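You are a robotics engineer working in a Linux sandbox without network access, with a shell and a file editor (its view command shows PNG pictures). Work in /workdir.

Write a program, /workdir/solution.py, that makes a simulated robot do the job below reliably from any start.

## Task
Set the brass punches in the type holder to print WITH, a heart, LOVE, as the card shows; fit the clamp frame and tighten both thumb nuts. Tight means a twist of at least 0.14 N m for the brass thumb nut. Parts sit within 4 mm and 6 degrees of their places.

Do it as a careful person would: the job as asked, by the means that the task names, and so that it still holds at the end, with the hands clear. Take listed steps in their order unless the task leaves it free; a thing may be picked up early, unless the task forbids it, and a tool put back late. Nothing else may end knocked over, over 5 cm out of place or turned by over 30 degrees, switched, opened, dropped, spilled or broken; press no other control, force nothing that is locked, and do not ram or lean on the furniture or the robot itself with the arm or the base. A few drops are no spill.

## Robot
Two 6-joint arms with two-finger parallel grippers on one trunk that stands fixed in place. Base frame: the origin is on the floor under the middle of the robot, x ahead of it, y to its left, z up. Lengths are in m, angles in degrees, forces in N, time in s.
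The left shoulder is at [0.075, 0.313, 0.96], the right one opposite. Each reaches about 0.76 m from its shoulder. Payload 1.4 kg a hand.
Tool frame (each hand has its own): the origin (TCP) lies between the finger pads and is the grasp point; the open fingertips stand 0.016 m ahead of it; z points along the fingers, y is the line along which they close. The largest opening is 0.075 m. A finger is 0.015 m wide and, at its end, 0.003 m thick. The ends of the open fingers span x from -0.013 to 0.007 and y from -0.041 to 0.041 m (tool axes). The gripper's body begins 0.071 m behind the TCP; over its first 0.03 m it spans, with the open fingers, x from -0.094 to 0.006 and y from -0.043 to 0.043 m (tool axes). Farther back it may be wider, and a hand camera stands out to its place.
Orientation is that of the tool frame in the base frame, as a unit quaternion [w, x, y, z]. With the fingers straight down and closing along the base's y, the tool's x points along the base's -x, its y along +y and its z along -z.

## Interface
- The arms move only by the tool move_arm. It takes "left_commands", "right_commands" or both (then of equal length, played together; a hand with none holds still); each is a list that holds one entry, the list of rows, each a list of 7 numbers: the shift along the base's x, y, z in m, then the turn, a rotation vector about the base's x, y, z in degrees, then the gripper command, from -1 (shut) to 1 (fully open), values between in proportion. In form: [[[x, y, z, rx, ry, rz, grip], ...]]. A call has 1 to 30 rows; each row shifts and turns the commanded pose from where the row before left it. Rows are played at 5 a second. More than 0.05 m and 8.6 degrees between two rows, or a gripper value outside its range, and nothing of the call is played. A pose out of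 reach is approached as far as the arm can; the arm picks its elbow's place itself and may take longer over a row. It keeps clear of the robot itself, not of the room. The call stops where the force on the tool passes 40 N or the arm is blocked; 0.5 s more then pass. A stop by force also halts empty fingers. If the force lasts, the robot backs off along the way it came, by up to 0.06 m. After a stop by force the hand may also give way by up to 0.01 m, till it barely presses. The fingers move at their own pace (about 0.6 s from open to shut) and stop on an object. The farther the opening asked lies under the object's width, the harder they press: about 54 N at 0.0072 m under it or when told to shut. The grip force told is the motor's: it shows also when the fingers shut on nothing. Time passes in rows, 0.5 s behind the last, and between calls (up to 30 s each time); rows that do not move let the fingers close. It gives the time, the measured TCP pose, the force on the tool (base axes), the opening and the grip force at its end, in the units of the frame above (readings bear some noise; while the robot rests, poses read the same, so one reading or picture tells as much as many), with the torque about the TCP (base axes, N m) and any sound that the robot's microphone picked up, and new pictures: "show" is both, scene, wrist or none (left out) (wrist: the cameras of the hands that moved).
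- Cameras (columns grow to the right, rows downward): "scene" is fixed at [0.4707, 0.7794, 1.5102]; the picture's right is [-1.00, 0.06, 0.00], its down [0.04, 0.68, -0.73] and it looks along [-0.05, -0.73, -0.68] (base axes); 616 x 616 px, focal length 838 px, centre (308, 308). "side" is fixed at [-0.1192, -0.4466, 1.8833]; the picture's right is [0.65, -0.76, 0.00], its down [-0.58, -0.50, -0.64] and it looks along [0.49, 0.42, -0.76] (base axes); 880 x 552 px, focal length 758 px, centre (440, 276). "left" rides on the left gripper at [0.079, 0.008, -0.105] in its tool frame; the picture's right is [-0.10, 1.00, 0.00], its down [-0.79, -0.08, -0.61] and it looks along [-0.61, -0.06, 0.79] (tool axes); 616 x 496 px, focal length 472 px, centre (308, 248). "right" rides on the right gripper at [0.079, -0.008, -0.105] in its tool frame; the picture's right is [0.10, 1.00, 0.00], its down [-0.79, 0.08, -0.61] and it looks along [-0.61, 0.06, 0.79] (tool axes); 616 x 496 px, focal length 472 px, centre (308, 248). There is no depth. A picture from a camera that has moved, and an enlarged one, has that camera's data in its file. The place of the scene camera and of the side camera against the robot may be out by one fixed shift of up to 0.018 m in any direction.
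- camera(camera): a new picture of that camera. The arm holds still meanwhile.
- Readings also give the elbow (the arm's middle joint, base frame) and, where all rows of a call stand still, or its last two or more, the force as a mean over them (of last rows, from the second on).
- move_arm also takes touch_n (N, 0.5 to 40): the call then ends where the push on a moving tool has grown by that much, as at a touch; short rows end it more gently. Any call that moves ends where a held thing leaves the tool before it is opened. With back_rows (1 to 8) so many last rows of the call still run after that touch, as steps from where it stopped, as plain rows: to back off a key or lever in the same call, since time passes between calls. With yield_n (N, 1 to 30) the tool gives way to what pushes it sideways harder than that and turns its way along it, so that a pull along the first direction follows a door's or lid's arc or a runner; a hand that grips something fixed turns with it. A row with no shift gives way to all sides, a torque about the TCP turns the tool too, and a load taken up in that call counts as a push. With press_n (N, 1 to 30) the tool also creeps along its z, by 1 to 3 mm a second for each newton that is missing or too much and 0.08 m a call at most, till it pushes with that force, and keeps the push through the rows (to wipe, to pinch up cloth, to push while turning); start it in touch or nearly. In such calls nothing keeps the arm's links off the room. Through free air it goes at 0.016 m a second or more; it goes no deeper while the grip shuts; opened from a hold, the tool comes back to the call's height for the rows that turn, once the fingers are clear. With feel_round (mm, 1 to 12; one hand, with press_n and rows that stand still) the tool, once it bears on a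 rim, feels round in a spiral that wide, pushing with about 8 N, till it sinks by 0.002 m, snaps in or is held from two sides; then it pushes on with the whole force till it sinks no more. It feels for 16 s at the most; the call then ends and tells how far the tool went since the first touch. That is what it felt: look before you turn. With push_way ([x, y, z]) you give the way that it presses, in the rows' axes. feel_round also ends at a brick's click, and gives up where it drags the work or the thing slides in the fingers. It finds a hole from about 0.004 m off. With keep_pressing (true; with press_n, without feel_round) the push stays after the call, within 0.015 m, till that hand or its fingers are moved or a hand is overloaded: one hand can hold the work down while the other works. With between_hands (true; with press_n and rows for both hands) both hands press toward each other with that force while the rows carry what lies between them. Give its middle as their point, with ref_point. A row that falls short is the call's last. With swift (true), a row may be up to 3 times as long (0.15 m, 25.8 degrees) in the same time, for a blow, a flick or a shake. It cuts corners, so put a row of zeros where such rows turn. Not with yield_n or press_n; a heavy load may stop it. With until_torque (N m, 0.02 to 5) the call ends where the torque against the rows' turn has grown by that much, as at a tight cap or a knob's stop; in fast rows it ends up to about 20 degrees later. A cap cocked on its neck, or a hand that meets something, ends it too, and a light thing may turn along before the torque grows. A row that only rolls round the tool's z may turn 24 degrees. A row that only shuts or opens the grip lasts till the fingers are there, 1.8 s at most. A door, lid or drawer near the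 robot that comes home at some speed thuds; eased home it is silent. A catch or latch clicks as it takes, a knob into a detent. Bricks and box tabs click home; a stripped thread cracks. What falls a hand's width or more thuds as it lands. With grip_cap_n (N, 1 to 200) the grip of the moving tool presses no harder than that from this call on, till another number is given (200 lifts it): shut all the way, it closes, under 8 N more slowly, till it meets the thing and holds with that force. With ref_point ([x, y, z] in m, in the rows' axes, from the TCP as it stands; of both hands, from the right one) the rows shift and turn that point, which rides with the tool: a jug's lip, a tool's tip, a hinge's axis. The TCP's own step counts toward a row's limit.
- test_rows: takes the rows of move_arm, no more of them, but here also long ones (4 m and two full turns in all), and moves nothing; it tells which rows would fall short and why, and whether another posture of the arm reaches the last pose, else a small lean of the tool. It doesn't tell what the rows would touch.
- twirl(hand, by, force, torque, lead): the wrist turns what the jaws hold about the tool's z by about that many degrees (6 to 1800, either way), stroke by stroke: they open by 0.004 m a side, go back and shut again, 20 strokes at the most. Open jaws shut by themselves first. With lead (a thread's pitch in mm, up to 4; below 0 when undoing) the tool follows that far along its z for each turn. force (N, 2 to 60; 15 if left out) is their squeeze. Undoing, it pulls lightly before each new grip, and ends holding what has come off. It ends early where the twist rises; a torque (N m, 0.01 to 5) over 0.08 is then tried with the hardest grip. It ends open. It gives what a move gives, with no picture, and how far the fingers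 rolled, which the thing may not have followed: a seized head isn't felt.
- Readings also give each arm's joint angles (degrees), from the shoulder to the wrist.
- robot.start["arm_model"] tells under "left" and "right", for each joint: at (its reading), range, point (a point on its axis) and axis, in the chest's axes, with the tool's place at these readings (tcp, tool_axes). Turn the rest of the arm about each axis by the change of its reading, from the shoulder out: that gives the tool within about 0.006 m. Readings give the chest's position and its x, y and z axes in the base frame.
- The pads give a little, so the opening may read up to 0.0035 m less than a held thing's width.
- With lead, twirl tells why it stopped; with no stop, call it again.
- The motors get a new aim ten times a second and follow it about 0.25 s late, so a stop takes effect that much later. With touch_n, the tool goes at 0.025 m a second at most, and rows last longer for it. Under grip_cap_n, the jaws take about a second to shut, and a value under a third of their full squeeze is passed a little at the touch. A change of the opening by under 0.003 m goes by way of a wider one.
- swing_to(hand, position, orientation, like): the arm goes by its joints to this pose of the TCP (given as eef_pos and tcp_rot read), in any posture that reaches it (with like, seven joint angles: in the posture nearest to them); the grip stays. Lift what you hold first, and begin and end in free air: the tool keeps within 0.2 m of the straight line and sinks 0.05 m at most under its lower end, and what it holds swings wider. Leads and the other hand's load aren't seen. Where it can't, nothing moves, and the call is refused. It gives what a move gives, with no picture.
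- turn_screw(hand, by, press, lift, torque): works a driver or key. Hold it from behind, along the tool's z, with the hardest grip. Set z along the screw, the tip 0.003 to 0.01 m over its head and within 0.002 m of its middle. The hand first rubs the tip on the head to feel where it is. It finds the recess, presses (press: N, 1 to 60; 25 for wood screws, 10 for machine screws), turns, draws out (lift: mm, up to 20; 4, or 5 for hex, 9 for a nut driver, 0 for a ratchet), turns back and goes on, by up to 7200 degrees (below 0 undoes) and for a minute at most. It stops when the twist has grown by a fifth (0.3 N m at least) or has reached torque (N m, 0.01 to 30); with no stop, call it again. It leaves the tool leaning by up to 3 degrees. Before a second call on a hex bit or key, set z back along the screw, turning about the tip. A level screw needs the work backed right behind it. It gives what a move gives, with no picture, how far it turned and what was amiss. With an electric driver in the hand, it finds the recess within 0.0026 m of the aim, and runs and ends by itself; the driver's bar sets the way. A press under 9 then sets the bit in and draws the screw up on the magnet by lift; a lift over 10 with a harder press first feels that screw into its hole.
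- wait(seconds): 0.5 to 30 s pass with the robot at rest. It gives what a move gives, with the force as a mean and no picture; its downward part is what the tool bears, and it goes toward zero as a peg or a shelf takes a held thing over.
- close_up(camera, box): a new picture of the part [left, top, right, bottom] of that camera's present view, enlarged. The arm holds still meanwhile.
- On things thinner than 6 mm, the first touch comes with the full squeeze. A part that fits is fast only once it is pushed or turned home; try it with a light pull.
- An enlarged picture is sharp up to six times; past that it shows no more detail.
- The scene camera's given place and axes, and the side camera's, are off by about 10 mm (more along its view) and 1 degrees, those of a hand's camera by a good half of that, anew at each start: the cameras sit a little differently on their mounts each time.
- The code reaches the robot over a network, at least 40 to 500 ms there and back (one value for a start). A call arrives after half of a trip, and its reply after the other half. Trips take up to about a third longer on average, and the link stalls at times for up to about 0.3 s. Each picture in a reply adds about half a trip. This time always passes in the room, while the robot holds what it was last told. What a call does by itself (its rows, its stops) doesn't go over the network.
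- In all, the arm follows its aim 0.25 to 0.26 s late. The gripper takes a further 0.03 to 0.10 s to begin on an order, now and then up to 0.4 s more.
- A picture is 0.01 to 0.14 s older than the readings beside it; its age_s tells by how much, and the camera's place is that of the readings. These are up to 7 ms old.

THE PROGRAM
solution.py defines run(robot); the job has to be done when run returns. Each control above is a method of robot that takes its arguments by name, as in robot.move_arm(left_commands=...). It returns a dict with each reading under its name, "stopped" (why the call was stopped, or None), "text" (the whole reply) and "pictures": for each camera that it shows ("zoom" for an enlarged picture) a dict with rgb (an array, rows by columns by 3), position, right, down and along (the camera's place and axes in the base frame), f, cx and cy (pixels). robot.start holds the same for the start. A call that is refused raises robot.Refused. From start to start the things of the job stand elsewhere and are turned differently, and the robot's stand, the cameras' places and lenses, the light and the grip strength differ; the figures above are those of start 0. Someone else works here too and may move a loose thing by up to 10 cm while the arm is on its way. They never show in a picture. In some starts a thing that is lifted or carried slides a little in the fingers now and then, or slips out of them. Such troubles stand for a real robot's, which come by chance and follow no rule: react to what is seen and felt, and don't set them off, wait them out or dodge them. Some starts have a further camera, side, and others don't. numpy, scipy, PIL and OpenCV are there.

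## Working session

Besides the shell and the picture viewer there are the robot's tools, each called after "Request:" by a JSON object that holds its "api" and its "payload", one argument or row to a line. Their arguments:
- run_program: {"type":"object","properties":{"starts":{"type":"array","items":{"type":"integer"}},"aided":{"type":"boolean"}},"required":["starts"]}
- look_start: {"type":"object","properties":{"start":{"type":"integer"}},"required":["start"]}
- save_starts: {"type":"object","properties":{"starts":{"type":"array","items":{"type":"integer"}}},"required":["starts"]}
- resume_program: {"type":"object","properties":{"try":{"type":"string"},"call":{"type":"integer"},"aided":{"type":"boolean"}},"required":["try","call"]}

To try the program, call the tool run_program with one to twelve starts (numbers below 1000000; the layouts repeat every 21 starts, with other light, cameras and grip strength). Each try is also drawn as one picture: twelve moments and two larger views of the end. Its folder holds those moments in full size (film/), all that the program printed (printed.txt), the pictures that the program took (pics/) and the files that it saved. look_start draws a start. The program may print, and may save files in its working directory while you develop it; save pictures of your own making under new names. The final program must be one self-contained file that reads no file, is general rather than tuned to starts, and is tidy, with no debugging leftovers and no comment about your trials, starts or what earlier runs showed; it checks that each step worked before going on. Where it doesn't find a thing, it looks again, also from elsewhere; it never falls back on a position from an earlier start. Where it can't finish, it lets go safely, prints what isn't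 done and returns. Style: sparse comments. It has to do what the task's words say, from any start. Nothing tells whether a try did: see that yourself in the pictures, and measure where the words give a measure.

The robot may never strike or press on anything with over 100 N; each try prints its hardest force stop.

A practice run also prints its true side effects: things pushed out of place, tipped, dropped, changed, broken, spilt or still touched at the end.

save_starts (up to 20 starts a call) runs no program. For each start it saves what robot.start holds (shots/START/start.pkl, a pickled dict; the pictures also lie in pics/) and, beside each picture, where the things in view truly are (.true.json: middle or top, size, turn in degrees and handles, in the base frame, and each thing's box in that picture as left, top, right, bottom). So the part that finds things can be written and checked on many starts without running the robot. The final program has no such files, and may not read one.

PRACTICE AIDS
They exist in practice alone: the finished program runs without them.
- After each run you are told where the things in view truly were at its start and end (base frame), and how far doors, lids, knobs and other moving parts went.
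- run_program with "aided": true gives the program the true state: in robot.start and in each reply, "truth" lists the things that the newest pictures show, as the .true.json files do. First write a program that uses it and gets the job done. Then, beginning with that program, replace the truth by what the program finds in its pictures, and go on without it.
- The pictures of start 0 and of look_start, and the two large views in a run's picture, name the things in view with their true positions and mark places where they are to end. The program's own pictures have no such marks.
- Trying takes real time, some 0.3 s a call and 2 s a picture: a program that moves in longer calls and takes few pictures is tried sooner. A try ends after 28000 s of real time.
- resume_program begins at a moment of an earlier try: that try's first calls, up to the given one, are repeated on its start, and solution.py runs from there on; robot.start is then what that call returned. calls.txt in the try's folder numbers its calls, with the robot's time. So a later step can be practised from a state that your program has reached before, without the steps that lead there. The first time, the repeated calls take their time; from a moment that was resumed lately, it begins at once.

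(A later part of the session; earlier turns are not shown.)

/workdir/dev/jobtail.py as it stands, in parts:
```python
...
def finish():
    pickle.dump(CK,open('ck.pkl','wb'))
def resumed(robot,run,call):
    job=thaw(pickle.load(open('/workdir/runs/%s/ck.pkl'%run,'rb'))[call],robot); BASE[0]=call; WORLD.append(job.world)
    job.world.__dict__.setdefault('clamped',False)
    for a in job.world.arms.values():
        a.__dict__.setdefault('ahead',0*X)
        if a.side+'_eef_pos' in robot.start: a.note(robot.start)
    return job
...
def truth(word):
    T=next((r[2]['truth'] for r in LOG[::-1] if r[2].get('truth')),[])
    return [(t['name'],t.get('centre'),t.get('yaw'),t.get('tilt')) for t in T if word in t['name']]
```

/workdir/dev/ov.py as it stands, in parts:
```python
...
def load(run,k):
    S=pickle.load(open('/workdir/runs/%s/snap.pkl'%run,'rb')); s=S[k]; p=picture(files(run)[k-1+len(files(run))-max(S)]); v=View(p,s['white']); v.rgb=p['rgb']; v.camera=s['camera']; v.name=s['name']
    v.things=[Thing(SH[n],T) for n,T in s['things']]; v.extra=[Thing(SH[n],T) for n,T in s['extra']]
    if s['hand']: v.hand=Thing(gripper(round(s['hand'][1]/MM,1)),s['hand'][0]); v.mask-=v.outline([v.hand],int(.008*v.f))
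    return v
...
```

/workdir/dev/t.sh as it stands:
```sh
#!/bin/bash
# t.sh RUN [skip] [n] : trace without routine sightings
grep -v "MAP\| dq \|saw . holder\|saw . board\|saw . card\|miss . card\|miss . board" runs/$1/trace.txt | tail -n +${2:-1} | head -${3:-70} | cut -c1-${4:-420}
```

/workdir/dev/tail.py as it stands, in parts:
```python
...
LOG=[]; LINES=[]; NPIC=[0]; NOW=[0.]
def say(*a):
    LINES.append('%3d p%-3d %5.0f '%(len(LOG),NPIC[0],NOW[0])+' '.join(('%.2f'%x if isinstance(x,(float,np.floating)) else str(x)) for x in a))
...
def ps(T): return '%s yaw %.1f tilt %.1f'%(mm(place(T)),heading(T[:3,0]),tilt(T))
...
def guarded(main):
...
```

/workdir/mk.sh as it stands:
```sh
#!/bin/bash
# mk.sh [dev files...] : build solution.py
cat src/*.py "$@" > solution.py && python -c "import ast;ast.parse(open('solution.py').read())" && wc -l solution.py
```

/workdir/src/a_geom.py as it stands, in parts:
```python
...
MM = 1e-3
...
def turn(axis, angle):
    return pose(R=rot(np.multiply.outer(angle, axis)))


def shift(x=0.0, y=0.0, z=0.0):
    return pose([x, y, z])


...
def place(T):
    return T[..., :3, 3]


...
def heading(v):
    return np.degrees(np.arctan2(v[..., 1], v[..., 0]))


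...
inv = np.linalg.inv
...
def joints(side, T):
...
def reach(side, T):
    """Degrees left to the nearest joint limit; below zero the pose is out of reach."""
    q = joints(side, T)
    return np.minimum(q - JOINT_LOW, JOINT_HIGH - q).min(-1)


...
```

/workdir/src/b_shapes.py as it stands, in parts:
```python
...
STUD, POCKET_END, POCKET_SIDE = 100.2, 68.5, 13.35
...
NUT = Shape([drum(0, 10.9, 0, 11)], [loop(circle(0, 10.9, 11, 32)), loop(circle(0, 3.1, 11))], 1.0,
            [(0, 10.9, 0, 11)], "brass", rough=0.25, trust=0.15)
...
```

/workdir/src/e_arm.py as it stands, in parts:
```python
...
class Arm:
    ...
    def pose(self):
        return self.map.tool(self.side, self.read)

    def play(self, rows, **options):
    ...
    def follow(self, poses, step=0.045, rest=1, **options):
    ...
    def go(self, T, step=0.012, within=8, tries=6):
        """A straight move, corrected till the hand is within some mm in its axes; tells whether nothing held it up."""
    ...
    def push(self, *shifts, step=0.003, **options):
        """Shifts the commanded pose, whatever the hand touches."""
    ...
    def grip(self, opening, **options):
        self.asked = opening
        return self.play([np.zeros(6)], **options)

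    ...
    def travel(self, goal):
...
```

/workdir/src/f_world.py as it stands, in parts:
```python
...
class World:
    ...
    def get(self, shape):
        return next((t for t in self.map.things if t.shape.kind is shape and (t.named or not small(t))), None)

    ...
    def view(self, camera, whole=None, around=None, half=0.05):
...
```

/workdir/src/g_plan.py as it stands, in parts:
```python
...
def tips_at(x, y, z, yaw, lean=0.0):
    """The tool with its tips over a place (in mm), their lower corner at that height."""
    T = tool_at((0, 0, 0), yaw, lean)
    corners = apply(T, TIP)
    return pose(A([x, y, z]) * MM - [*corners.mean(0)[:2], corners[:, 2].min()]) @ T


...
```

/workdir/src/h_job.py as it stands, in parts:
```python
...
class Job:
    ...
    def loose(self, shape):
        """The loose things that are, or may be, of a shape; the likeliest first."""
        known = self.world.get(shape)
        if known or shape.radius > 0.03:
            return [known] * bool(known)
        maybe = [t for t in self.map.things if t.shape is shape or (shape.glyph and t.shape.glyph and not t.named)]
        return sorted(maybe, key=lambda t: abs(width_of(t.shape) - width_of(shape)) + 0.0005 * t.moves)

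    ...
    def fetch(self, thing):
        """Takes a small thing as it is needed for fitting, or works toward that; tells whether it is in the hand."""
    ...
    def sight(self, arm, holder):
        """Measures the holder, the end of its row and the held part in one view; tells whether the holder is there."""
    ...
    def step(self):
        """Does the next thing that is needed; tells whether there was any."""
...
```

Request:
{"api": "resume_program", "payload": {
  "try": "018_start1",
  "call": 593,
  "aided": true
}}

```text
start 1: the program ran to its end; ended at 1061 s after 73 calls; force stops 0; side effects: none; picture: runs/025_start1/film.png
truly, at the start (base frame, m): type holder middle [0.476, -0.111, 0.775], turned 76.0 degrees; letter w punch middle [0.338, 0.228, 0.772], turned -92.0 degrees; letter i punch middle [0.298, 0.162, 0.772], turned -170.0 degrees; letter t punch middle [0.502, 0.239, 0.772], turned 32.0 degrees; letter h punch middle [0.417, 0.142, 0.782], turned 116.0 degrees; heart punch middle [0.455, 0.272, 0.772], turned 20.0 degrees; letter l punch middle [0.332, 0.171, 0.783], turned 28.0 degrees; letter o punch middle [0.376, 0.036, 0.783], turned 38.0 degrees; letter v punch middle [0.297, 0.022, 0.772], turned 113.0 degrees; letter e punch middle [0.434, 0.219, 0.772], turned 173.0 degrees; clamp frame middle [0.349, -0.13, 0.774], turned -92.0 degrees; brass thumb nut middle [0.574, -0.041, 0.765], turned -87.0 degrees; brass thumb nut middle [0.324, -0.345, 0.765], turned -121.0 degrees; letter n punch middle [0.418, 0.081, 0.78], turned -90.0 degrees; type board middle [0.418, 0.1, 0.765], turned -90.0 degrees; letter a punch middle [0.48, 0.157, 0.78], turned -90.0 degrees
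truly, at the end (base frame, m): type holder middle [0.403, -0.263, 0.775], turned 78.0 degrees; letter w punch middle [0.391, -0.32, 0.782], turned -102.0 degrees; letter i punch middle [0.394, -0.305, 0.782], turned -102.0 degrees; letter t punch middle [0.396, -0.293, 0.782], turned -102.0 degrees; letter h punch middle [0.399, -0.279, 0.782], turned 78.0 degrees; heart punch middle [0.402, -0.263, 0.782], turned -102.0 degrees; letter l punch middle [0.406, -0.249, 0.782], turned -102.0 degrees; letter o punch middle [0.409, -0.235, 0.782], turned 78.0 degrees; letter v punch middle [0.412, -0.219, 0.782], turned -102.0 degrees; letter e punch middle [0.415, -0.205, 0.782], turned -102.0 degrees; clamp frame middle [0.403, -0.264, 0.778], turned -102.0 degrees; brass thumb nut middle [0.322, -0.27, 0.765], turned -90.0 degrees; brass thumb nut middle [0.382, -0.361, 0.792], turned 143.0 degrees; setting card middle [0.49, -0.344, 0.815], turned -90.0 degrees; frame rest middle [0.349, -0.131, 0.766], turned -93.0 degrees; plywood plaque middle [0.615, -0.33, 0.764], turned -102.0 degrees
calls 73 pics 21 t 1060.8 cpu 5
```

```bash
cd /workdir; dev/t.sh 025_start1 9 50 560
```

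```text
 10 p2     934     push [[0.0, 0.0, 28.0]] F [ 0.  1. -4.] 
 10 p2     934   took op 43.60
 12 p3     936   hold True d [-2.   0.1  0.8] [ 0.   0.1 -0.1] sup 0.72 let 0.00 sh 0.73
 14 p3     938     go True n 2 err [-0.4 -1.1 -0.2] 0.1 F [ 0. -1.  0.] in holder [ 1.1 -0.2 41.6] [ 0.   0.  -0.1]
 15 p4     938   hold True d [-0.3  0.1  0.6] [ 0.  -0.1 -0. ] sup 0.76 let 0.00 sh 0.74
 16 p4     939     go True n 1 err [-0.1  0.7  0.8] 0.2 F [ 1. -0. -1.] in holder [-0.7 -0.3 37.1] [0.1 0.1 0.2]
 17 p4     941     push [[-0.0, -0.0, -13.3]] F [-1.  0.  0.] in holder [-0.7 -1.3 24.2] [-0.1  0.2  0.1]
 18 p4     942     push [[-0.0, -0.0, -7.4]] F [1. 2. 4.] in holder [-0.7 -1.3 18. ] [-0.   0.2  0.1]
 20 p4     946     go True n 1 err [-6.4 -1.1 -1.3] 1.0 F [ 1. -1. -3.] 
 21 p5     946   frame True [-0.6  0.2 14.5] yaw 0.1 tilt 0.9 0.86
 21 p5     946 CK 614
 21 p5     946 TAKE nut [580.7 -40.7 760. ] yaw 3.6 tilt 0.0 right lean 24 slant 0 w21.8 sp34 k10 c0.14 -> [ 327. -270.  760.] yaw 0.0 tilt 0.0
 24 p6     951     go True n 1 err [-0.7  1.2 -0.2] 0.1 F [ 0. -0.  1.] 
 30 p6     957     go True n 6 err [ 0.8 -0.3  2.7] 0.3 F [ 0. -1.  0.] 
 32 p6     960     push [[0.0, 0.0, 28.0]] F [ 1.  1. -2.] 
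 32 p6     960   took op 20.00
 34 p7     965   hold False d [0. 0. 0.] [0. 0. 0.] sup 0.64 let 0.00 sh 0.64
 35 p7     967     go True n 1 err [-1.3 -1.  -0.3] 0.4 F [-0.  1.  2.] 
 37 p7     969     go True n 2 err [ 0.4 -0.1  1.1] 0.4 F [-6. -0. 24.] 
 39 p7     972     go True n 1 err [ 1.6 -0.3 -2.1] 0.5 F [-1.  2. -3.] 
 40 p8     972 CK 633
 40 p8     972 TAKE nut [ 329.6 -346.1  760. ] yaw -12.5 tilt 0.1 right lean 0 slant 0 w21.8 sp34 k2 c0.00 
 43 p9     976     go True n 1 err [ 0.2 -0.4  0.4] 0.4 F [-4.  0.  1.] 
 46 p9     979     go True n 3 err [-0.1 -0.4 -0.5] 0.2 F [ 0. -0. -2.] 
 48 p9     982     push [[0.0, 0.0, 28.0]] F [-1. -1. -3.] in holder [ 96.7 -62.6  26.6] [ 0.1 -0.3 89.5]
 48 p9     982   took op 19.80
 50 p10    984   hold True d [ 0.9 -0.   0. ] [-0.   1.9  0. ] sup 0.78 let 0.00 sh 0.61
 52 p10    986     go True n 2 err [-1.2 -0.1 -1.4] 0.4 F [ 2.  0. -1.] in holder [100.6  -1.3  34.1] [-0.3  0.3 90. ]
 53 p11    986   hold True d [-0.1 -0.   0.1] [-0.  0.  0.] sup 0.82 let 0.00 sh 0.61
 58 p11    991     go True n 5 err [ 0.4 -0.2 -0.7] 0.1 F [-4.  1.  0.] in holder [100.3   0.4  30.8] [-0.1 -0.1 90.1]
 59 p11    992     push [[-0.0, -0.0, -6.0]] F [ 1. -0.  1.] in holder [100.5  -0.9  27.7] [-0.5  0.3 90.1]
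 59 p11    992 CK 652
 59 p11    992 CK 652
 61 p13    992 placed [100.5  -0.9  27.7] yaw 90.1 tilt 0.5 0.02 [ 0.7 -0.2  1.3] [('brass thumb nut', [0.322, -0.27, 0.765], -90.0, 0), ('brass thumb nut', [0.382, -0.361, 0.793], -120.0, 1)] [-12.  34. 102.  46.   3.  -0.]
 62 p13   1020    ## twirl the arm has no room for the strokes ['fingers rolled: 103.0', 'strokes: 5']
 62 p13   1020 twirl ['stopped', 'text', 't', 'chest position', 'chest axes', 'fingers rolled', 'strokes', 'truth', 'pictures'] [-0.03, 0.12, 0.04]
 64 p15   1020 after [105.3  -4.6  26. ] yaw -35.3 tilt 2.5 0.02 [4.  0.5 0.3] [('brass thumb nut', [0.322, -0.27, 0.765], -90.0, 0), ('brass thumb nut', [0.382, -0.361, 0.792], 141.0, 0)] [-20.  22. 122.  39.   4. 118.]
 65 p15   1043    ## twirl the arm has no room for the strokes ['fingers rolled: 3.0', 'strokes: 3']
 65 p15   1043 twirl ['stopped', 'text', 't', 'chest position', 'chest axes', 'fingers rolled', 'strokes', 'truth', 'pictures'] [-0.03, 0.06, 0.03]
 67 p17   1043 after [109.6  -7.9  24.7] yaw -36.2 tilt 2.3 0.02 [3.4 0.3 0.3] [('brass thumb nut', [0.322, -0.27, 0.765], -90.0, 0), ('brass thumb nut', [0.382, -0.361, 0.792], 137.0, 0)] [-20.  22. 122.  39.   3. 118.]
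 68 p17   1058    ## twirl the grip shut on nothing ['fingers rolled: 0.0', 'strokes: 0']
 68 p17   1058 twirl ['stopped', 'text', 't', 'chest position', 'chest axes', 'fingers rolled', 'strokes', 'truth', 'pictures'] [0.0, 0.04, 0.03]
 70 p19   1058 after [112.2 -12.5  21.6] yaw -36.7 tilt 2.1 0.00 [ 1.7 -1.4 -0.2] [('brass thumb nut', [0.322, -0.27, 0.765], -90.0, 0), ('brass thumb nut', [0.382, -0.361, 0.792], 143.0, 0)] [-21.  22. 123.  38.   3. 118.]
 71 p19   1061    ## twirl the jaws are shut, and hold nothing ['fingers rolled: 0.0', 'strokes: 0']
 71 p19   1061 twirl ['stopped', 'text', 't', 'chest position', 'chest axes', 'fingers rolled', 'strokes', 'truth', 'pictures'] [0.01, 0.02, 0.0]
 73 p21   1061 after [112.2 -12.6  21.5] yaw -36.7 tilt 2.1 0.00 [ 1.3 -1.2  1.1] [('brass thumb nut', [0.322, -0.27, 0.765], -90.0, 0), ('brass thumb nut', [0.382, -0.361, 0.792], 143.0, 0)] [-21.  22. 123.  38.   3. 118.]
```

```bash
cd /workdir; python - <<'E'
import pickle
L,S=pickle.load(open('/workdir/runs/025_start1/log.pkl','rb')); print([l for l in L[61][2]['text'].split('\n') if not l.startswith(('left','chest'))]); print([l for l in L[58][2]['text'].split('\n') if 'allow' in l])
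E
python dev/ov.py 025_start1 0.75 3 7 10 11 12 14n 15n
```

```text
['t: 1019.5', 'right_eef_pos: [0.3798, -0.3619, 0.8026]', 'right_tcp_rot: [-0.039, 0.93, 0.364, 0.002]', 'right_force: [4.0, 0.5, 0.3]', 'right_moment: [-0.03, 0.12, 0.04]', 'right_opening: 0.0207', 'right_grip_force: 14.1', 'right_joint angles: [-19.6, 22.4, 0.0, 121.6, 38.8, 86.5, 117.6]', 'right_elbow: [0.1739, -0.341, 1.204]', 'fingers rolled: 103.0', 'strokes: 5', 'stopped: the arm has no room for the strokes']
["right joints allow a turn about the tool's z of: [120.0, -120.0]"]
```

View /workdir/v/m.png

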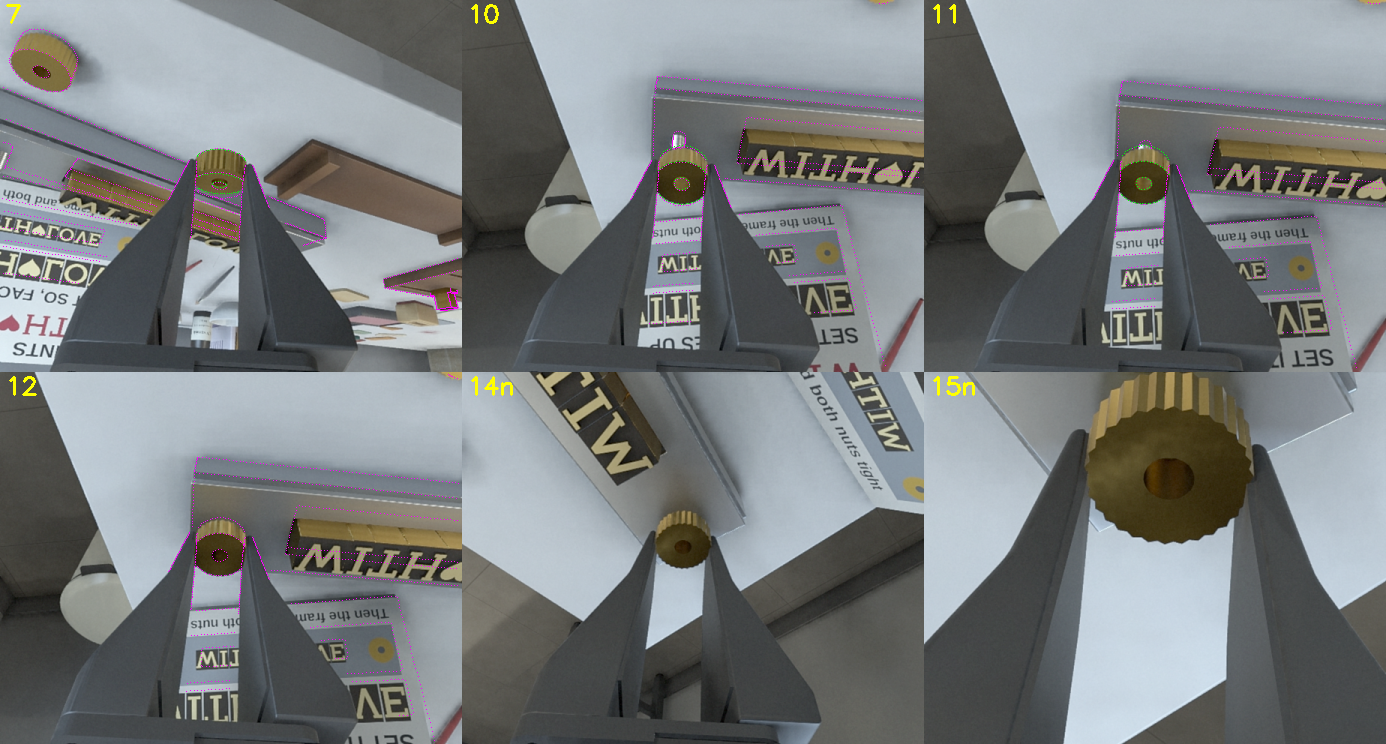

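```bash
cd /workdir; cat > dev/y4.py <<'E'
def main(robot):
    job=resumed(robot,'018_start1',593); w=job.world; arm=job.right
    try:
        for k in range(2): job.step()
        holder=w.holder; nut=min(job.loose(NUT),key=lambda t:t.T[0,3]); job.fetch(nut)
        G=tips_at(0,0,2.5,0)
        tools=holder.T@shift(STUD*MM,0,0)@turn(Z,-np.arange(0,720,7.5))@G
        ok=reach('right',shift(z=.025)@tools)>7
        runs=np.split(np.arange(len(ok)),np.flatnonzero(np.diff(ok))+1); best=max((r for r in runs if ok[r[0]]),key=len); tools=tools[best]
        say('stroke',len(tools)*7.5)
        at=lambda z,k=0: shift(z=z*MM)@tools[k]
        def st(tag,r=None,pic=True):
            if pic: w.view('right')
            m=LOG[-1][2].get('right_moment') if r is None else r['right_moment']
            say(tag,ps(inv(w.holder.T)@arm.pose@inv(G)),arm.opening*1e3,arm.force,m,[t[1:] for t in truth('nut') if t[1][2]>.77] if pic else '',joints('right',arm.read)[5].round(1))
        arm.travel(at(52)); job.sight(arm,holder); arm.go(at(36),within=1.5); job.sight(arm,holder)
        arm.go(shift(z=.0315)@tools[0]@inv(G)@turn(Z,heading((G@arm.in_hand)[:3,0]))@inv(arm.in_hand),within=(.5,.5,1.2))
        arm.push(-.007*Z); st('placed'); arm.held=None
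        arm.grip(0,grip_cap_n=18)
        d=place(arm.pose)-place(tools[0]); arm.ahead=0*X
        r=arm.follow(shift(z=d[2])@tools[1:],until_torque=.15); st('first',r)
        arm.push(.006*Z); st('pulled')
        for k in range(18):
            arm.grip(.034); arm.follow(shift(z=.0198)@tools[-2::-1]); arm.go(at(19.8),within=1.2,tries=2)
            arm.grip(0); r=arm.follow(shift(z=.0198)@tools[1:],until_torque=.15); st('stroke %d'%k,r)
            if r['stopped']: break
        arm.grip(.034); arm.go(at(19.8,10),within=1.2,tries=3); arm.grip(0,grip_cap_n=200); st('gripped')
        zt=np.r_[0,0,0,arm.read[:3,2]]
        for k in range(22):
            r=arm.play([zt*(1.5 if k<12 else 4),np.zeros(6),np.zeros(6)]); st('twist',r,k%2)
        arm.grip(.034); st('end')
    finally: finish()
run=guarded(main)
E
./mk.sh dev/tail.py dev/jobtail.py dev/y4.py
```

```text
1935 solution.py
```

Request:
{"api": "resume_program", "payload": {
  "try": "018_start1",
  "call": 593,
  "aided": true
}}

```text
start 1: the program ran to its end; ended at 1444 s after 242 calls; force stops 0; side effects: type frame is still touched; picture: runs/026_start1/film.png
truly, at the start (base frame, m): type holder middle [0.476, -0.111, 0.775], turned 76.0 degrees; letter w punch middle [0.338, 0.228, 0.772], turned -92.0 degrees; letter i punch middle [0.298, 0.162, 0.772], turned -170.0 degrees; letter t punch middle [0.502, 0.239, 0.772], turned 32.0 degrees; letter h punch middle [0.417, 0.142, 0.782], turned 116.0 degrees; heart punch middle [0.455, 0.272, 0.772], turned 20.0 degrees; letter l punch middle [0.332, 0.171, 0.783], turned 28.0 degrees; letter o punch middle [0.376, 0.036, 0.783], turned 38.0 degrees; letter v punch middle [0.297, 0.022, 0.772], turned 113.0 degrees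; letter e punch middle [0.434, 0.219, 0.772], turned 173.0 degrees; clamp frame middle [0.349, -0.13, 0.774], turned -92.0 degrees; brass thumb nut middle [0.574, -0.041, 0.765], turned -87.0 degrees; brass thumb nut middle [0.324, -0.345, 0.765], turned -121.0 degrees; letter n punch middle [0.418, 0.081, 0.78], turned -90.0 degrees; type board middle [0.418, 0.1, 0.765], turned -90.0 degrees; letter a punch middle [0.48, 0.157, 0.78], turned -90.0 degrees
truly, at the end (base frame, m): type holder middle [0.4, -0.264, 0.775], turned 77.0 degrees; letter w punch middle [0.387, -0.32, 0.782], turned -104.0 degrees; letter i punch middle [0.391, -0.305, 0.782], turned -103.0 degrees; letter t punch middle [0.394, -0.293, 0.782], turned -103.0 degrees; letter h punch middle [0.397, -0.278, 0.782], turned 77.0 degrees; heart punch middle [0.401, -0.263, 0.782], turned -103.0 degrees; letter l punch middle [0.404, -0.249, 0.782], turned -103.0 degrees; letter o punch middle [0.407, -0.235, 0.782], turned 77.0 degrees; letter v punch middle [0.411, -0.219, 0.782], turned -103.0 degrees; letter e punch middle [0.414, -0.205, 0.782], turned -103.0 degrees; clamp frame middle [0.401, -0.265, 0.779], turned -103.0 degrees; brass thumb nut middle [0.574, -0.041, 0.765], turned -87.0 degrees; brass thumb nut middle [0.377, -0.362, 0.785], turned 35.0 degrees; setting card middle [0.497, -0.341, 0.815], turned -88.0 degrees; plywood plaque middle [0.615, -0.33, 0.764], turned -102.0 degrees; frame rest middle [0.349, -0.13, 0.766], turned -92.0 degrees
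calls 242 pics 42 t 1443.7 cpu 7
```

```bash
cd /workdir; dev/t.sh 026_start1 18 110 260 | grep -v "go True\|hold True"
```

```text
 28 p5     962   frame True [-0.9 -0.6 15. ] yaw 0.1 tilt 1.0 0.87
 28 p5     962 TAKE nut [ 329.6 -346.1  760. ] yaw -12.5 tilt 0.1 right lean 0 slant 0 w21.8 sp34 k2 c0.00 
 39 p6     978     push [[0.0, 0.0, 28.0]] F [-1. -1. -2.] in holder [ 96.9 -60.8  27.2] [-0.1 -0.2 89.6]
 39 p6     978   took op 19.80
 39 p6     978 stroke 232.50
 50 p8     991     push [[-0.0, -0.0, -7.0]] F [-0. -0.  2.] in holder [99.4  1.2 25.6] [  -0.    -0.5 -157.9]
 51 p9     991 placed [101.8   2.3  30.7] yaw -157.9 tilt 1.9 19.80 [-0.2 -0.5  1.6] None [([0.385, -0.365, 0.795], -8.0, 2)] -104.80
 55 p10   1003 first [101.4  -1.8  27.8] yaw -22.6 tilt 0.5 20.20 [ 5.  -1.3 -5.2] [0.08, 0.16, 0.07] [([0.382, -0.361, 0.792], 127.0, 0)] 105.20
 56 p10   1004     push [[0.0, 0.0, 6.0]] F [ -2.   1. -11.] 
 57 p11   1004 pulled [101.6  -4.   30.6] yaw -22.7 tilt 0.9 20.20 [ -1.7   0.6 -11.3] None [([0.379, -0.36, 0.794], 127.0, 1)] 105.30
 61 p11   1014     go False n 1 err [22.9  2.3  0.7] 6.1 F [8. 7. 6.] 
 65 p12   1027 stroke 0 [116.6 -30.   20.8] yaw -24.9 tilt 6.9 0.00 [ 2.8 -1.9 -0.2] [0.06, 0.01, 0.03] [([0.378, -0.361, 0.791], 23.0, 0)] 104.30
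 73 p13   1051 stroke 1 [98.8 -3.9 20.2] yaw -21.0 tilt 2.8 20.70 [ 0.4 -2.8  3.5] [-0.07, -0.16, 0.06] [([0.379, -0.361, 0.791], 164.0, 0)] 104.20
 77 p13   1061     go False n 1 err [22.9  0.8  0.9] 5.3 F [ 5.  5. -0.] 
 81 p14   1073 stroke 2 [112.7 -19.1  20. ] yaw -24.2 tilt 4.6 0.00 [ 3.2 -2.5 -1.8] [0.03, 0.05, 0.05] [([0.378, -0.361, 0.79], 42.0, 0)] 104.50
 90 p15   1098 stroke 3 [98.4 -4.2 19.8] yaw -20.9 tilt 2.4 20.90 [ 0.  -3.1  3.2] [-0.05, -0.11, 0.1] [([0.378, -0.361, 0.79], -151.0, 0)] 103.60
 94 p15   1107     go False n 1 err [23.9 -1.6  1. ] 6.2 F [10.  6.  1.] 
 98 p16   1120 stroke 4 [116.9 -13.3  19.6] yaw -24.5 tilt 5.7 0.00 [ 1.5 -4.7  0.8] [-0.05, 0.03, 0.0] [([0.376, -0.361, 0.789], 64.0, 0)] 105.20
102 p16   1130     go False n 1 err [17.6  0.5 -0.6] 4.4 F [9. 4. 8.] 
106 p17   1143 stroke 5 [109.8 -33.7  20.4] yaw -25.3 tilt 8.2 0.00 [ 0.5 -1.4  0.8] [0.07, 0.02, 0.05] [([0.376, -0.361, 0.789], -34.0, 0)] 107.20
110 p17   1153     go False n 1 err [15.6 13.2 -0.1] 5.5 F [ 5. 16. 12.] 
114 p18   1168 stroke 6 [119.  -18.7  20.9] yaw -24.7 tilt 6.2 0.00 [-2.9  2.2  0.6] [0.05, 0.0, 0.03] [([0.376, -0.361, 0.789], -80.0, 0)] 102.60
118 p18   1178     go False n 1 err [ 8.2 16.1 -1.2] 5.3 F [ 5. 20. 18.] 
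122 p19   1190 stroke 7 [123.1 -13.3  19.5] yaw -24.7 tilt 6.5 0.00 [ 2.3 -1.1 -1.5] [0.01, 0.01, 0.04] [([0.376, -0.361, 0.789], 126.0, 0)] 101.00
126 p19   1200     go False n 1 err [15.9 12.8  0.3] 5.4 F [ 4. 14. 14.] 
130 p20   1213 stroke 8 [124.  -18.9  18.7] yaw -24.4 tilt 6.9 0.00 [ 2.5 -2.  -2.1] [0.03, 0.04, 0.05] [([0.376, -0.361, 0.788], 45.0, 0)] 100.60
138 p21   1236 stroke 9 [99.7 -3.9 20.2] yaw -21.1 tilt 3.5 21.30 [ 1.7 -2.3  3.5] [-0.14, -0.13, 0.07] [([0.379, -0.361, 0.788], -176.0, 0)] 103.40
142 p21   1245     go False n 1 err [22.9  1.2  0.3] 5.8 F [8. 8. 5.] 
146 p22   1258 stroke 10 [113.  -17.9  19.7] yaw -24.3 tilt 4.7 0.00 [-2.4 -0.2 -0.3] [-0.08, -0.03, 0.02] [([0.378, -0.361, 0.787], 51.0, 0)] 105.00
155 p23   1283 stroke 11 [99.6 -4.1 20.1] yaw -21.4 tilt 2.5 20.50 [ 1.7 -3.   2.8] [-0.19, -0.17, 0.05] [([0.379, -0.361, 0.787], -125.0, 0)] 104.50
159 p23   1293     go False n 1 err [21.1  5.8  1. ] 6.1 F [8. 9. 1.] 
163 p24   1306 stroke 12 [114.  -17.1  19.8] yaw -24.4 tilt 4.9 0.00 [-2.1 -2.3 -0.9] [0.03, -0.08, 0.07] [([0.378, -0.362, 0.787], 97.0, 0)] 105.00
167 p24   1316     go False n 1 err [17.8  0.7 -1. ] 4.1 F [9. 7. 9.] 
171 p25   1329 stroke 13 [115.1 -37.7  19. ] yaw -25.2 tilt 8.2 0.00 [ 2.4 -1.7 -2.1] [0.04, 0.05, 0.05] [([0.377, -0.362, 0.786], 63.0, 0)] 105.40
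179 p26   1352 stroke 14 [99.3 -4.3 20.2] yaw -21.2 tilt 3.1 20.70 [-0.8 -3.5  6.4] [-0.09, -0.23, 0.04] [([0.378, -0.362, 0.786], -127.0, 0)] 103.80
183 p26   1362     go False n 1 err [20.   8.2  0.2] 5.5 F [ 7. 11.  9.] 
187 p27   1375 stroke 15 [115.7 -15.6  20.7] yaw -24.7 tilt 5.4 0.00 [ 1.8 -3.3  0.4] [0.07, 0.01, 0.06] [([0.377, -0.362, 0.786], 148.0, 0)] 104.70
191 p27   1385     go False n 1 err [16.4 11.9  0.3] 5.1 F [ 9. 13.  7.] 
195 p28   1397 stroke 16 [122.8 -18.4  20.5] yaw -24.5 tilt 6.2 0.00 [ 2.3 -3.5 -0.6] [0.0, 0.08, 0.05] [([0.377, -0.362, 0.786], 92.0, 0)] 101.30
201 p28   1410    ## move_arm stopped in row 4 (right hand): the torque grew by the amount asked; the commanded pose is now the measured one []
202 p29   1410 stroke 17 [100.7  -5.3  19.9] yaw 177.3 tilt 1.6 20.50 [ 4.1 -1.3  0.8] [-0.02, 0.0, -0.05] [([0.377, -0.362, 0.786], 76.0, 0)] -79.90
207 p30   1416 gripped [98.7 -1.  19.5] yaw 127.4 tilt 0.0 20.70 [0.6 0.9 0. ] None [([0.377, -0.362, 0.786], 76.0, 0)] -33.60
208 p30   1417 twist [98.7 -1.  19.5] yaw 126.9 tilt 0.0 20.70 [1.4 0.5 0.5] [-0.01, 0.04, 0.2]  -33.10
210 p31   1418 twist [98.7 -0.7 19.6] yaw 125.6 tilt 0.1 20.70 [4.3 0.5 2.5] [0.15, 0.2, 0.21] [([0.377, -0.362, 0.786], 75.0, 0)] -31.90
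211 p31   1419 twist [98.9 -0.8 19.6] yaw 124.3 tilt 0.1 20.70 [-3.6  1.5 -0.5] [0.0, 0.03, 0.22]  -30.80
213 p32   1420 twist [99.1 -0.7 19.5] yaw 122.8 tilt 0.1 20.50 [-3.4  0.   0.4] [-0.03, -0.02, 0.25] [([0.377, -0.362, 0.786], 72.0, 0)] -29.50
214 p32   1422 twist [99.1 -0.8 19.6] yaw 121.5 tilt 0.2 20.50 [-3.8  0.9  1.2] [0.1, 0.09, 0.27]  -28.30
216 p33   1423 twist [99.1 -0.5 19.5] yaw 119.9 tilt 0.1 20.50 [-4.7  1.  -1. ] [0.13, 0.07, 0.23] [([0.377, -0.362, 0.786], 69.0, 0)] -26.80
217 p33   1424 twist [99.8 -0.4 19.2] yaw 118.7 tilt 0.2 20.50 [5.7 0.8 2.9] [0.08, 0.24, 0.3]  -25.90
219 p34   1425 twist [100.   -0.3  19.5] yaw 117.1 tilt 0.2 20.50 [-3.5  0.8  1.4] [0.07, 0.14, 0.26] [([0.377, -0.362, 0.786], 66.0, 0)] -24.50
220 p34   1427 twist [99.5 -0.2 19.5] yaw 115.6 tilt 0.2 20.50 [-5.2 -0.6  0.2] [0.28, 0.03, 0.28]  -23.00
222 p35   1428 twist [100.3  -0.2  19.5] yaw 114.0 tilt 0.1 20.50 [-3.8  1.1  0.7] [0.07, 0.1, 0.28] [([0.377, -0.362, 0.786], 63.0, 0)] -21.80
223 p35   1429 twist [100.4  -0.2  19.4] yaw 112.6 tilt 0.1 20.50 [-1.8  1.1  1.1] [-0.08, 0.06, 0.31]  -20.60
225 p36   1430 twist [100.3  -0.3  19.6] yaw 111.1 tilt 0.1 20.50 [-2.9  1.7 -0.4] [-0.02, 0.09, 0.35] [([0.377, -0.362, 0.786], 60.0, 0)] -19.20
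226 p36   1432 twist [100.7  -0.   19.4] yaw 107.4 tilt 0.2 20.50 [-4.4  0.3  2.1] [0.03, 0.12, 0.33]  -16.00
228 p37   1433 twist [101.1  -0.3  19.1] yaw 104.1 tilt 0.3 20.50 [1.8 0.3 3.8] [0.1, 0.16, 0.45] [([0.377, -0.362, 0.786], 53.0, 0)] -13.10
229 p37   1434 twist [100.8   0.1  19.4] yaw 100.5 tilt 0.3 20.50 [-1.7 -1.5  2.9] [0.35, 0.05, 0.43]  -9.90
231 p38   1435 twist [101.4   0.2  19. ] yaw 96.7 tilt 0.2 20.50 [ 0.6 -0.6  3. ] [0.32, 0.01, 0.51] [([0.377, -0.362, 0.786], 46.0, 0)] -6.60
232 p38   1437 twist [101.8   0.3  19.2] yaw 92.9 tilt 0.3 20.50 [-1.7 -0.6  2.5] [0.32, -0.1, 0.5]  -3.20
234 p39   1438 twist [102.1   0.2  18.6] yaw 89.1 tilt 0.5 20.70 [ 4.  -2.5  8.2] [0.3, 0.08, 0.55] [([0.377, -0.362, 0.785], 39.0, 0)] 0.20
235 p39   1439 twist [102.6   0.8  19.1] yaw 84.7 tilt 0.5 20.70 [ 3.5 -1.1 11.4] [0.15, 0.11, 0.56]  4.10
237 p40   1440 twist [102.6   0.9  19. ] yaw 79.3 tilt 0.6 20.00 [ 2.6 -1.1  5.3] [0.12, 0.01, 0.31] [([0.377, -0.362, 0.785], 35.0, 0)] 9.00
238 p40   1442 twist [103.1   1.2  18.9] yaw 75.6 tilt 0.7 19.80 [ 0.1 -2.   8.8] [0.14, -0.1, 0.39]  12.20
240 p41   1443 twist [104.2   1.7  18.9] yaw 71.8 tilt 0.8 19.60 [ 1.7 -1.6  9.9] [0.19, -0.1, 0.39] [([0.377, -0.362, 0.785], 35.0, 0)] 15.50
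242 p42   1444 end [105.4   1.   18.8] yaw 70.0 tilt 1.1 34.30 [ 1.3 -3.1  7.9] None [([0.377, -0.362, 0.785], 35.0, 0)] 17.00
```

```bash
cd /workdir
grep -h "##" runs/018_start[01]/trace.txt | sed 's/.*##//' | cut -c1-330 | sed 's/[0-9.]\+/N/g' | sort | uniq -c | sort -rn | head -5; python - <<'E'
import pickle
L,S=pickle.load(open('/workdir/runs/018_start0/log.pkl','rb'))
r=[r for n,k,r in L if 'reach' in r['text']][0]; print([l for l in r['text'].split('\n') if not l.startswith(('left','chest','right_'))], r['stopped'], [k for k in r if not k.startswith(('left_','right_'))])
E
grep -n "TAKE\|NOT TAKEN\|##\|go False\|SET\|set \|CK" runs/018_start0/trace.txt | grep -v CK | cut -c1-200 | sed -n '1,75p' | grep -v "SET\|  set " | cut -d: -f2- | cut -c1-210
```

```text
      5  move_arm None ['right hand out of reach, approached as far as the arm can: row N (row N: joint N at its end (N is at the shoulder); short by N m and N degrees)']
      3  move_arm None ['left hand out of reach, approached as far as the arm can: row N (row N: the arm is stretched; short by N m and N degrees)']
      3  move_arm None ['left hand out of reach, approached as far as the arm can: row N (row N: joint N at its end (N is at the shoulder); short by N m and N degrees)']
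      1  move_arm None ["left hand out of reach, approached as far as the arm can: row N (row N: the arm can't take that pose from this posture; short by N m and N degrees)"]
['t: 139.3'] None ['stopped', 'text', 't', 'left hand out of reach, approached as far as the arm can', "left joints allow a turn about the tool's z of", 'chest position', 'chest axes', 'truth', 'pictures']
 53 p33     75 TAKE nut [ 497.1 -163.3  760. ] yaw 5.6 tilt 0.0 right lean 0 slant 0 w21.8 sp34 k2 c0.12 -> [ 547. -204.  760.] yaw -90.0 tilt 0.0
 69 p36    100 TAKE holder [660.6 -28.1 760. ] yaw -91.6 tilt 0.0 right lean 25 slant 25 w10.5 sp22 k102 c0.93 -> [ 470. -200.  760.] yaw -90.0 tilt 0.0
 71 p37    103   NOT TAKEN op 74.90
 71 p37    103 TAKE holder [660.5 -32.5 760. ] yaw -91.7 tilt 0.0 right lean 25 slant 25 w10.5 sp22 k102 c0.94 -> [ 476. -200.  760.] yaw -90.0 tilt 0.0
 88 p40    127 TAKE W [492.3  36.1 759.9] yaw 25.4 tilt 0.0 left lean 6 slant 0 w18.0 sp30 k6 c0.13 -> [459.   5. 760.] yaw -45.0 tilt 0.0
 94 p43    139    ## move_arm None ['left hand out of reach, approached as far as the arm can: row 3 (row 3: joint 4 at its end (1 is at the shoulder); short by 0.01 m and 0.0 degrees)']
 97 p46    139   NOT TAKEN op 30.20
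 97 p46    139 TAKE W [492.5  37.4 760. ] yaw 25.7 tilt 0.0 left lean 6 slant 0 w18.0 sp30 k6 c0.13 -> [459.   5. 760.] yaw -45.0 tilt 0.0
 99 p47    143   NOT TAKEN op 30.20
 99 p47    143 TAKE W [497.1  35.1 760. ] yaw 25.8 tilt 0.0 left lean 12 slant 0 w21.5 sp34 k270012 c0.14 -> [459.  -6. 760.] yaw 135.0 tilt 0.0
102 p49    148   NOT TAKEN op 33.30
102 p49    148 TAKE W [510.   24.7 776.3] yaw 26.6 tilt 3.9 left lean 15 slant 0 w18.0 sp30 k12 c0.14 -> [459.  -6. 760.] yaw -45.0 tilt 0.0
103 p49    152    ## move_arm None ['left hand out of reach, approached as far as the arm can: row 8 (row 8: joint 4 at its end (1 is at the shoulder); short by 0.004 m and 6.0 degrees)']
106 p51    154    ## move_arm None ['left hand out of reach, approached as far as the arm can: row 2 (row 2: joint 4 at its end (1 is at the shoulder); short by 0.011 m and 0.0 degrees)']
111 p56    154   NOT TAKEN op 30.20
111 p56    154 TAKE W [498.5  32.  771.3] yaw 25.7 tilt 3.5 left lean 9 slant 0 w21.5 sp34 k270006 c0.12 -> [459. -17. 760.] yaw -45.0 tilt 0.0
113 p57    160   NOT TAKEN op 33.30
113 p57    160 TAKE W [488.4  39.  759.9] yaw 25.9 tilt 0.1 left lean 12 slant 0 w21.5 sp34 k270012 c0.12 -> [459. -28. 760.] yaw 120.0 tilt 0.0
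115 p58    163   NOT TAKEN op 33.30
115 p58    163 TAKE W [492.  36. 760.] yaw 26.3 tilt 0.0 left lean 12 slant 0 w18.0 sp30 k12 c0.13 -> [459. -28. 760.] yaw -75.0 tilt 0.0
130 p62    186 TAKE W [458.9 -27.3 760. ] yaw -74.6 tilt 0.1 right lean 0 slant 0 w18.0 sp30 k-1 c0.00 
156 p67    228 TAKE I [549.3 291.5 764.5] yaw 33.3 tilt 90.0 left lean 30 slant 0 w18.0 sp30 k180060 c1.28 -> [459.   -6.  760.9] yaw 135.0 tilt 11.7
174 p70    261 TAKE I [460.5  -6.1 760. ] yaw 134.8 tilt 0.1 right lean 0 slant 0 w18.0 sp30 k-1 c0.00 
200 p74    299 TAKE T [463.4 217.3 760. ] yaw -90.7 tilt 0.2 left lean 12 slant 0 w18.0 sp30 k180012 c0.53 -> [459.  -6. 760.] yaw 135.0 tilt 0.0
217 p78    332 TAKE T [459.   -6.9 760. ] yaw 134.6 tilt 0.0 right lean 0 slant 0 w18.0 sp30 k-1 c0.00 
240 p82    366 TAKE H [497.6 157.6 771.3] yaw -101.7 tilt 9.1 left lean 4 slant 0 w16.5 sp29 k90012 c0.15 -> [459.  -6. 760.] yaw -60.0 tilt 0.0
260 p85    397 TAKE H [459.3  -6.5 760. ] yaw -59.8 tilt 0.2 right lean 0 slant 0 w18.0 sp30 k-1 c0.00 
288 p89    436 TAKE heart [690.4 249.  760.1] yaw -48.1 tilt 0.0 left lean 48 slant 0 w18.0 sp30 k48 c0.69 -> [459.  -6. 760.] yaw -60.0 tilt 0.0
296 p90    452     go False n 3 err [ 6.6 -1.7  8.2] 2.3 F [-11.  -0.   4.] 
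297 p90    454     go False n 1 err [ -6.   -1.5 -11.5] 1.5 F [-3. -1. -2.] 
297 p90    454   NOT TAKEN op 29.90
297 p90    454 TAKE heart [690.2 248.9 760. ] yaw -48.2 tilt 0.0 left lean 42 slant 12 w18.0 sp33 k42 c0.90 -> [459.  -6. 760.] yaw -60.0 tilt 0.0
299 p91    455   NOT TAKEN op 32.80
299 p91    455 TAKE heart [688.  245.6 760. ] yaw -44.7 tilt 0.0 left lean 42 slant 0 w18.0 sp30 k42 c0.52 -> [459.  -6. 760.] yaw -45.0 tilt 0.0
303 p92    460    ## move_arm None ['left hand out of reach, approached as far as the arm can: row 3 (row 3: the arm is stretched; short by 0.009 m and 0.0 degrees)']
303 p92    460     go False n 1 err [-4.4  4.   9.4] 0.9 F [1. 1. 1.] 
304 p92    462   NOT TAKEN op 29.90
304 p92    462 TAKE heart [689.2 245.3 760. ] yaw -44.0 tilt 0.0 left lean 42 slant 0 w18.0 sp30 k42 c1.05 -> [459.  -6. 760.] yaw -60.0 tilt 0.0
310 p93    468    ## move_arm None ['left hand out of reach, approached as far as the arm can: row 3 (row 3: the arm is stretched; short by 0.007 m and 0.0 degrees)']
310 p93    468     go False n 1 err [-13.1   2.4  -7.1] 2.2 F [ 4.  0. -4.] 
311 p93    469     go False n 1 err [12.9  0.1 16.1] 3.1 F [-14.  -1.   1.] 
311 p93    469   NOT TAKEN op 29.90
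311 p93    469 TAKE heart [689.4 245.2 760. ] yaw -43.7 tilt 0.0 left lean 36 slant 12 w18.0 sp33 k36 c1.09 -> [459.  -6. 760.] yaw -45.0 tilt 0.0
314 p94    472     go False n 1 err [ -7.2   1.  -13.6] 2.6 F [10.  1. -2.] 
315 p94    474     go False n 1 err [10.4 -1.7 16.3] 3.6 F [-14.   0.  -0.] 
315 p94    474   NOT TAKEN op 32.80
315 p94    474 TAKE heart [689.7 244.7 760. ] yaw -44.1 tilt 0.0 left lean 48 slant 0 w18.0 sp30 k48 c1.26 -> [459.  -6. 760.] yaw -45.0 tilt 0.0
317 p95    476   NOT TAKEN op 29.90
317 p95    476 TAKE heart [688.9 244.4 760.1] yaw -43.6 tilt 0.0 left lean 48 slant 0 w18.0 sp30 k48 c1.34 -> [459.  -6. 760.] yaw -60.0 tilt 0.0
333 p98    496 TAKE heart [461.3  -5.8 760. ] yaw -58.9 tilt 0.1 right lean 0 slant 0 w18.0 sp30 k-1 c0.00 
364 p102   538 TAKE L [535.4 346.2 759.9] yaw -161.9 tilt 0.1 left lean 0 slant 0 w12.0 sp24 k90000 c0.12 -> [459.  -6. 760.] yaw -45.0 tilt 0.0
385 p105   572 TAKE L [460.2  -6.4 760. ] yaw -44.8 tilt 0.0 right lean 0 slant 0 w18.0 sp30 k-1 c0.00 
411 p109   610 TAKE O [687.3 144.7 760. ] yaw -13.9 tilt 0.1 left lean 36 slant 0 w18.0 sp30 k36 c0.64 -> [459.  -6. 760.] yaw -60.0 tilt 0.0
417 p110   624    ## move_arm None ['left hand out of reach, approached as far as the arm can: row 2 (row 2: the arm is stretched; short by 0.003 m and 0.0 degrees)']
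417 p110   624     go False n 1 err [-12.7   3.3   1.7] 1.4 F [ 5. -1. -2.] 
418 p110   625     go False n 1 err [ 9.4 -1.7 13. ] 2.6 F [-13.   3.  -0.] 
418 p110   625   NOT TAKEN op 30.20
418 p110   625 TAKE O [685.3 145.1 759.8] yaw -14.4 tilt 0.0 left lean 42 slant 0 w18.0 sp30 k42 c0.61 -> [459.  -6. 760.] yaw -60.0 tilt 0.0
420 p111   627   NOT TAKEN op 30.20
420 p111   627 TAKE O [687.9 144.6 760. ] yaw -14.2 tilt 0.0 left lean 42 slant 0 w18.0 sp30 k42 c0.72 -> [459.  -6. 760.] yaw -60.0 tilt 0.0
435 p114   646 TAKE O [460.8  -7.6 760. ] yaw -60.0 tilt 0.1 right lean 0 slant 0 w18.0 sp30 k-1 c0.00 
```

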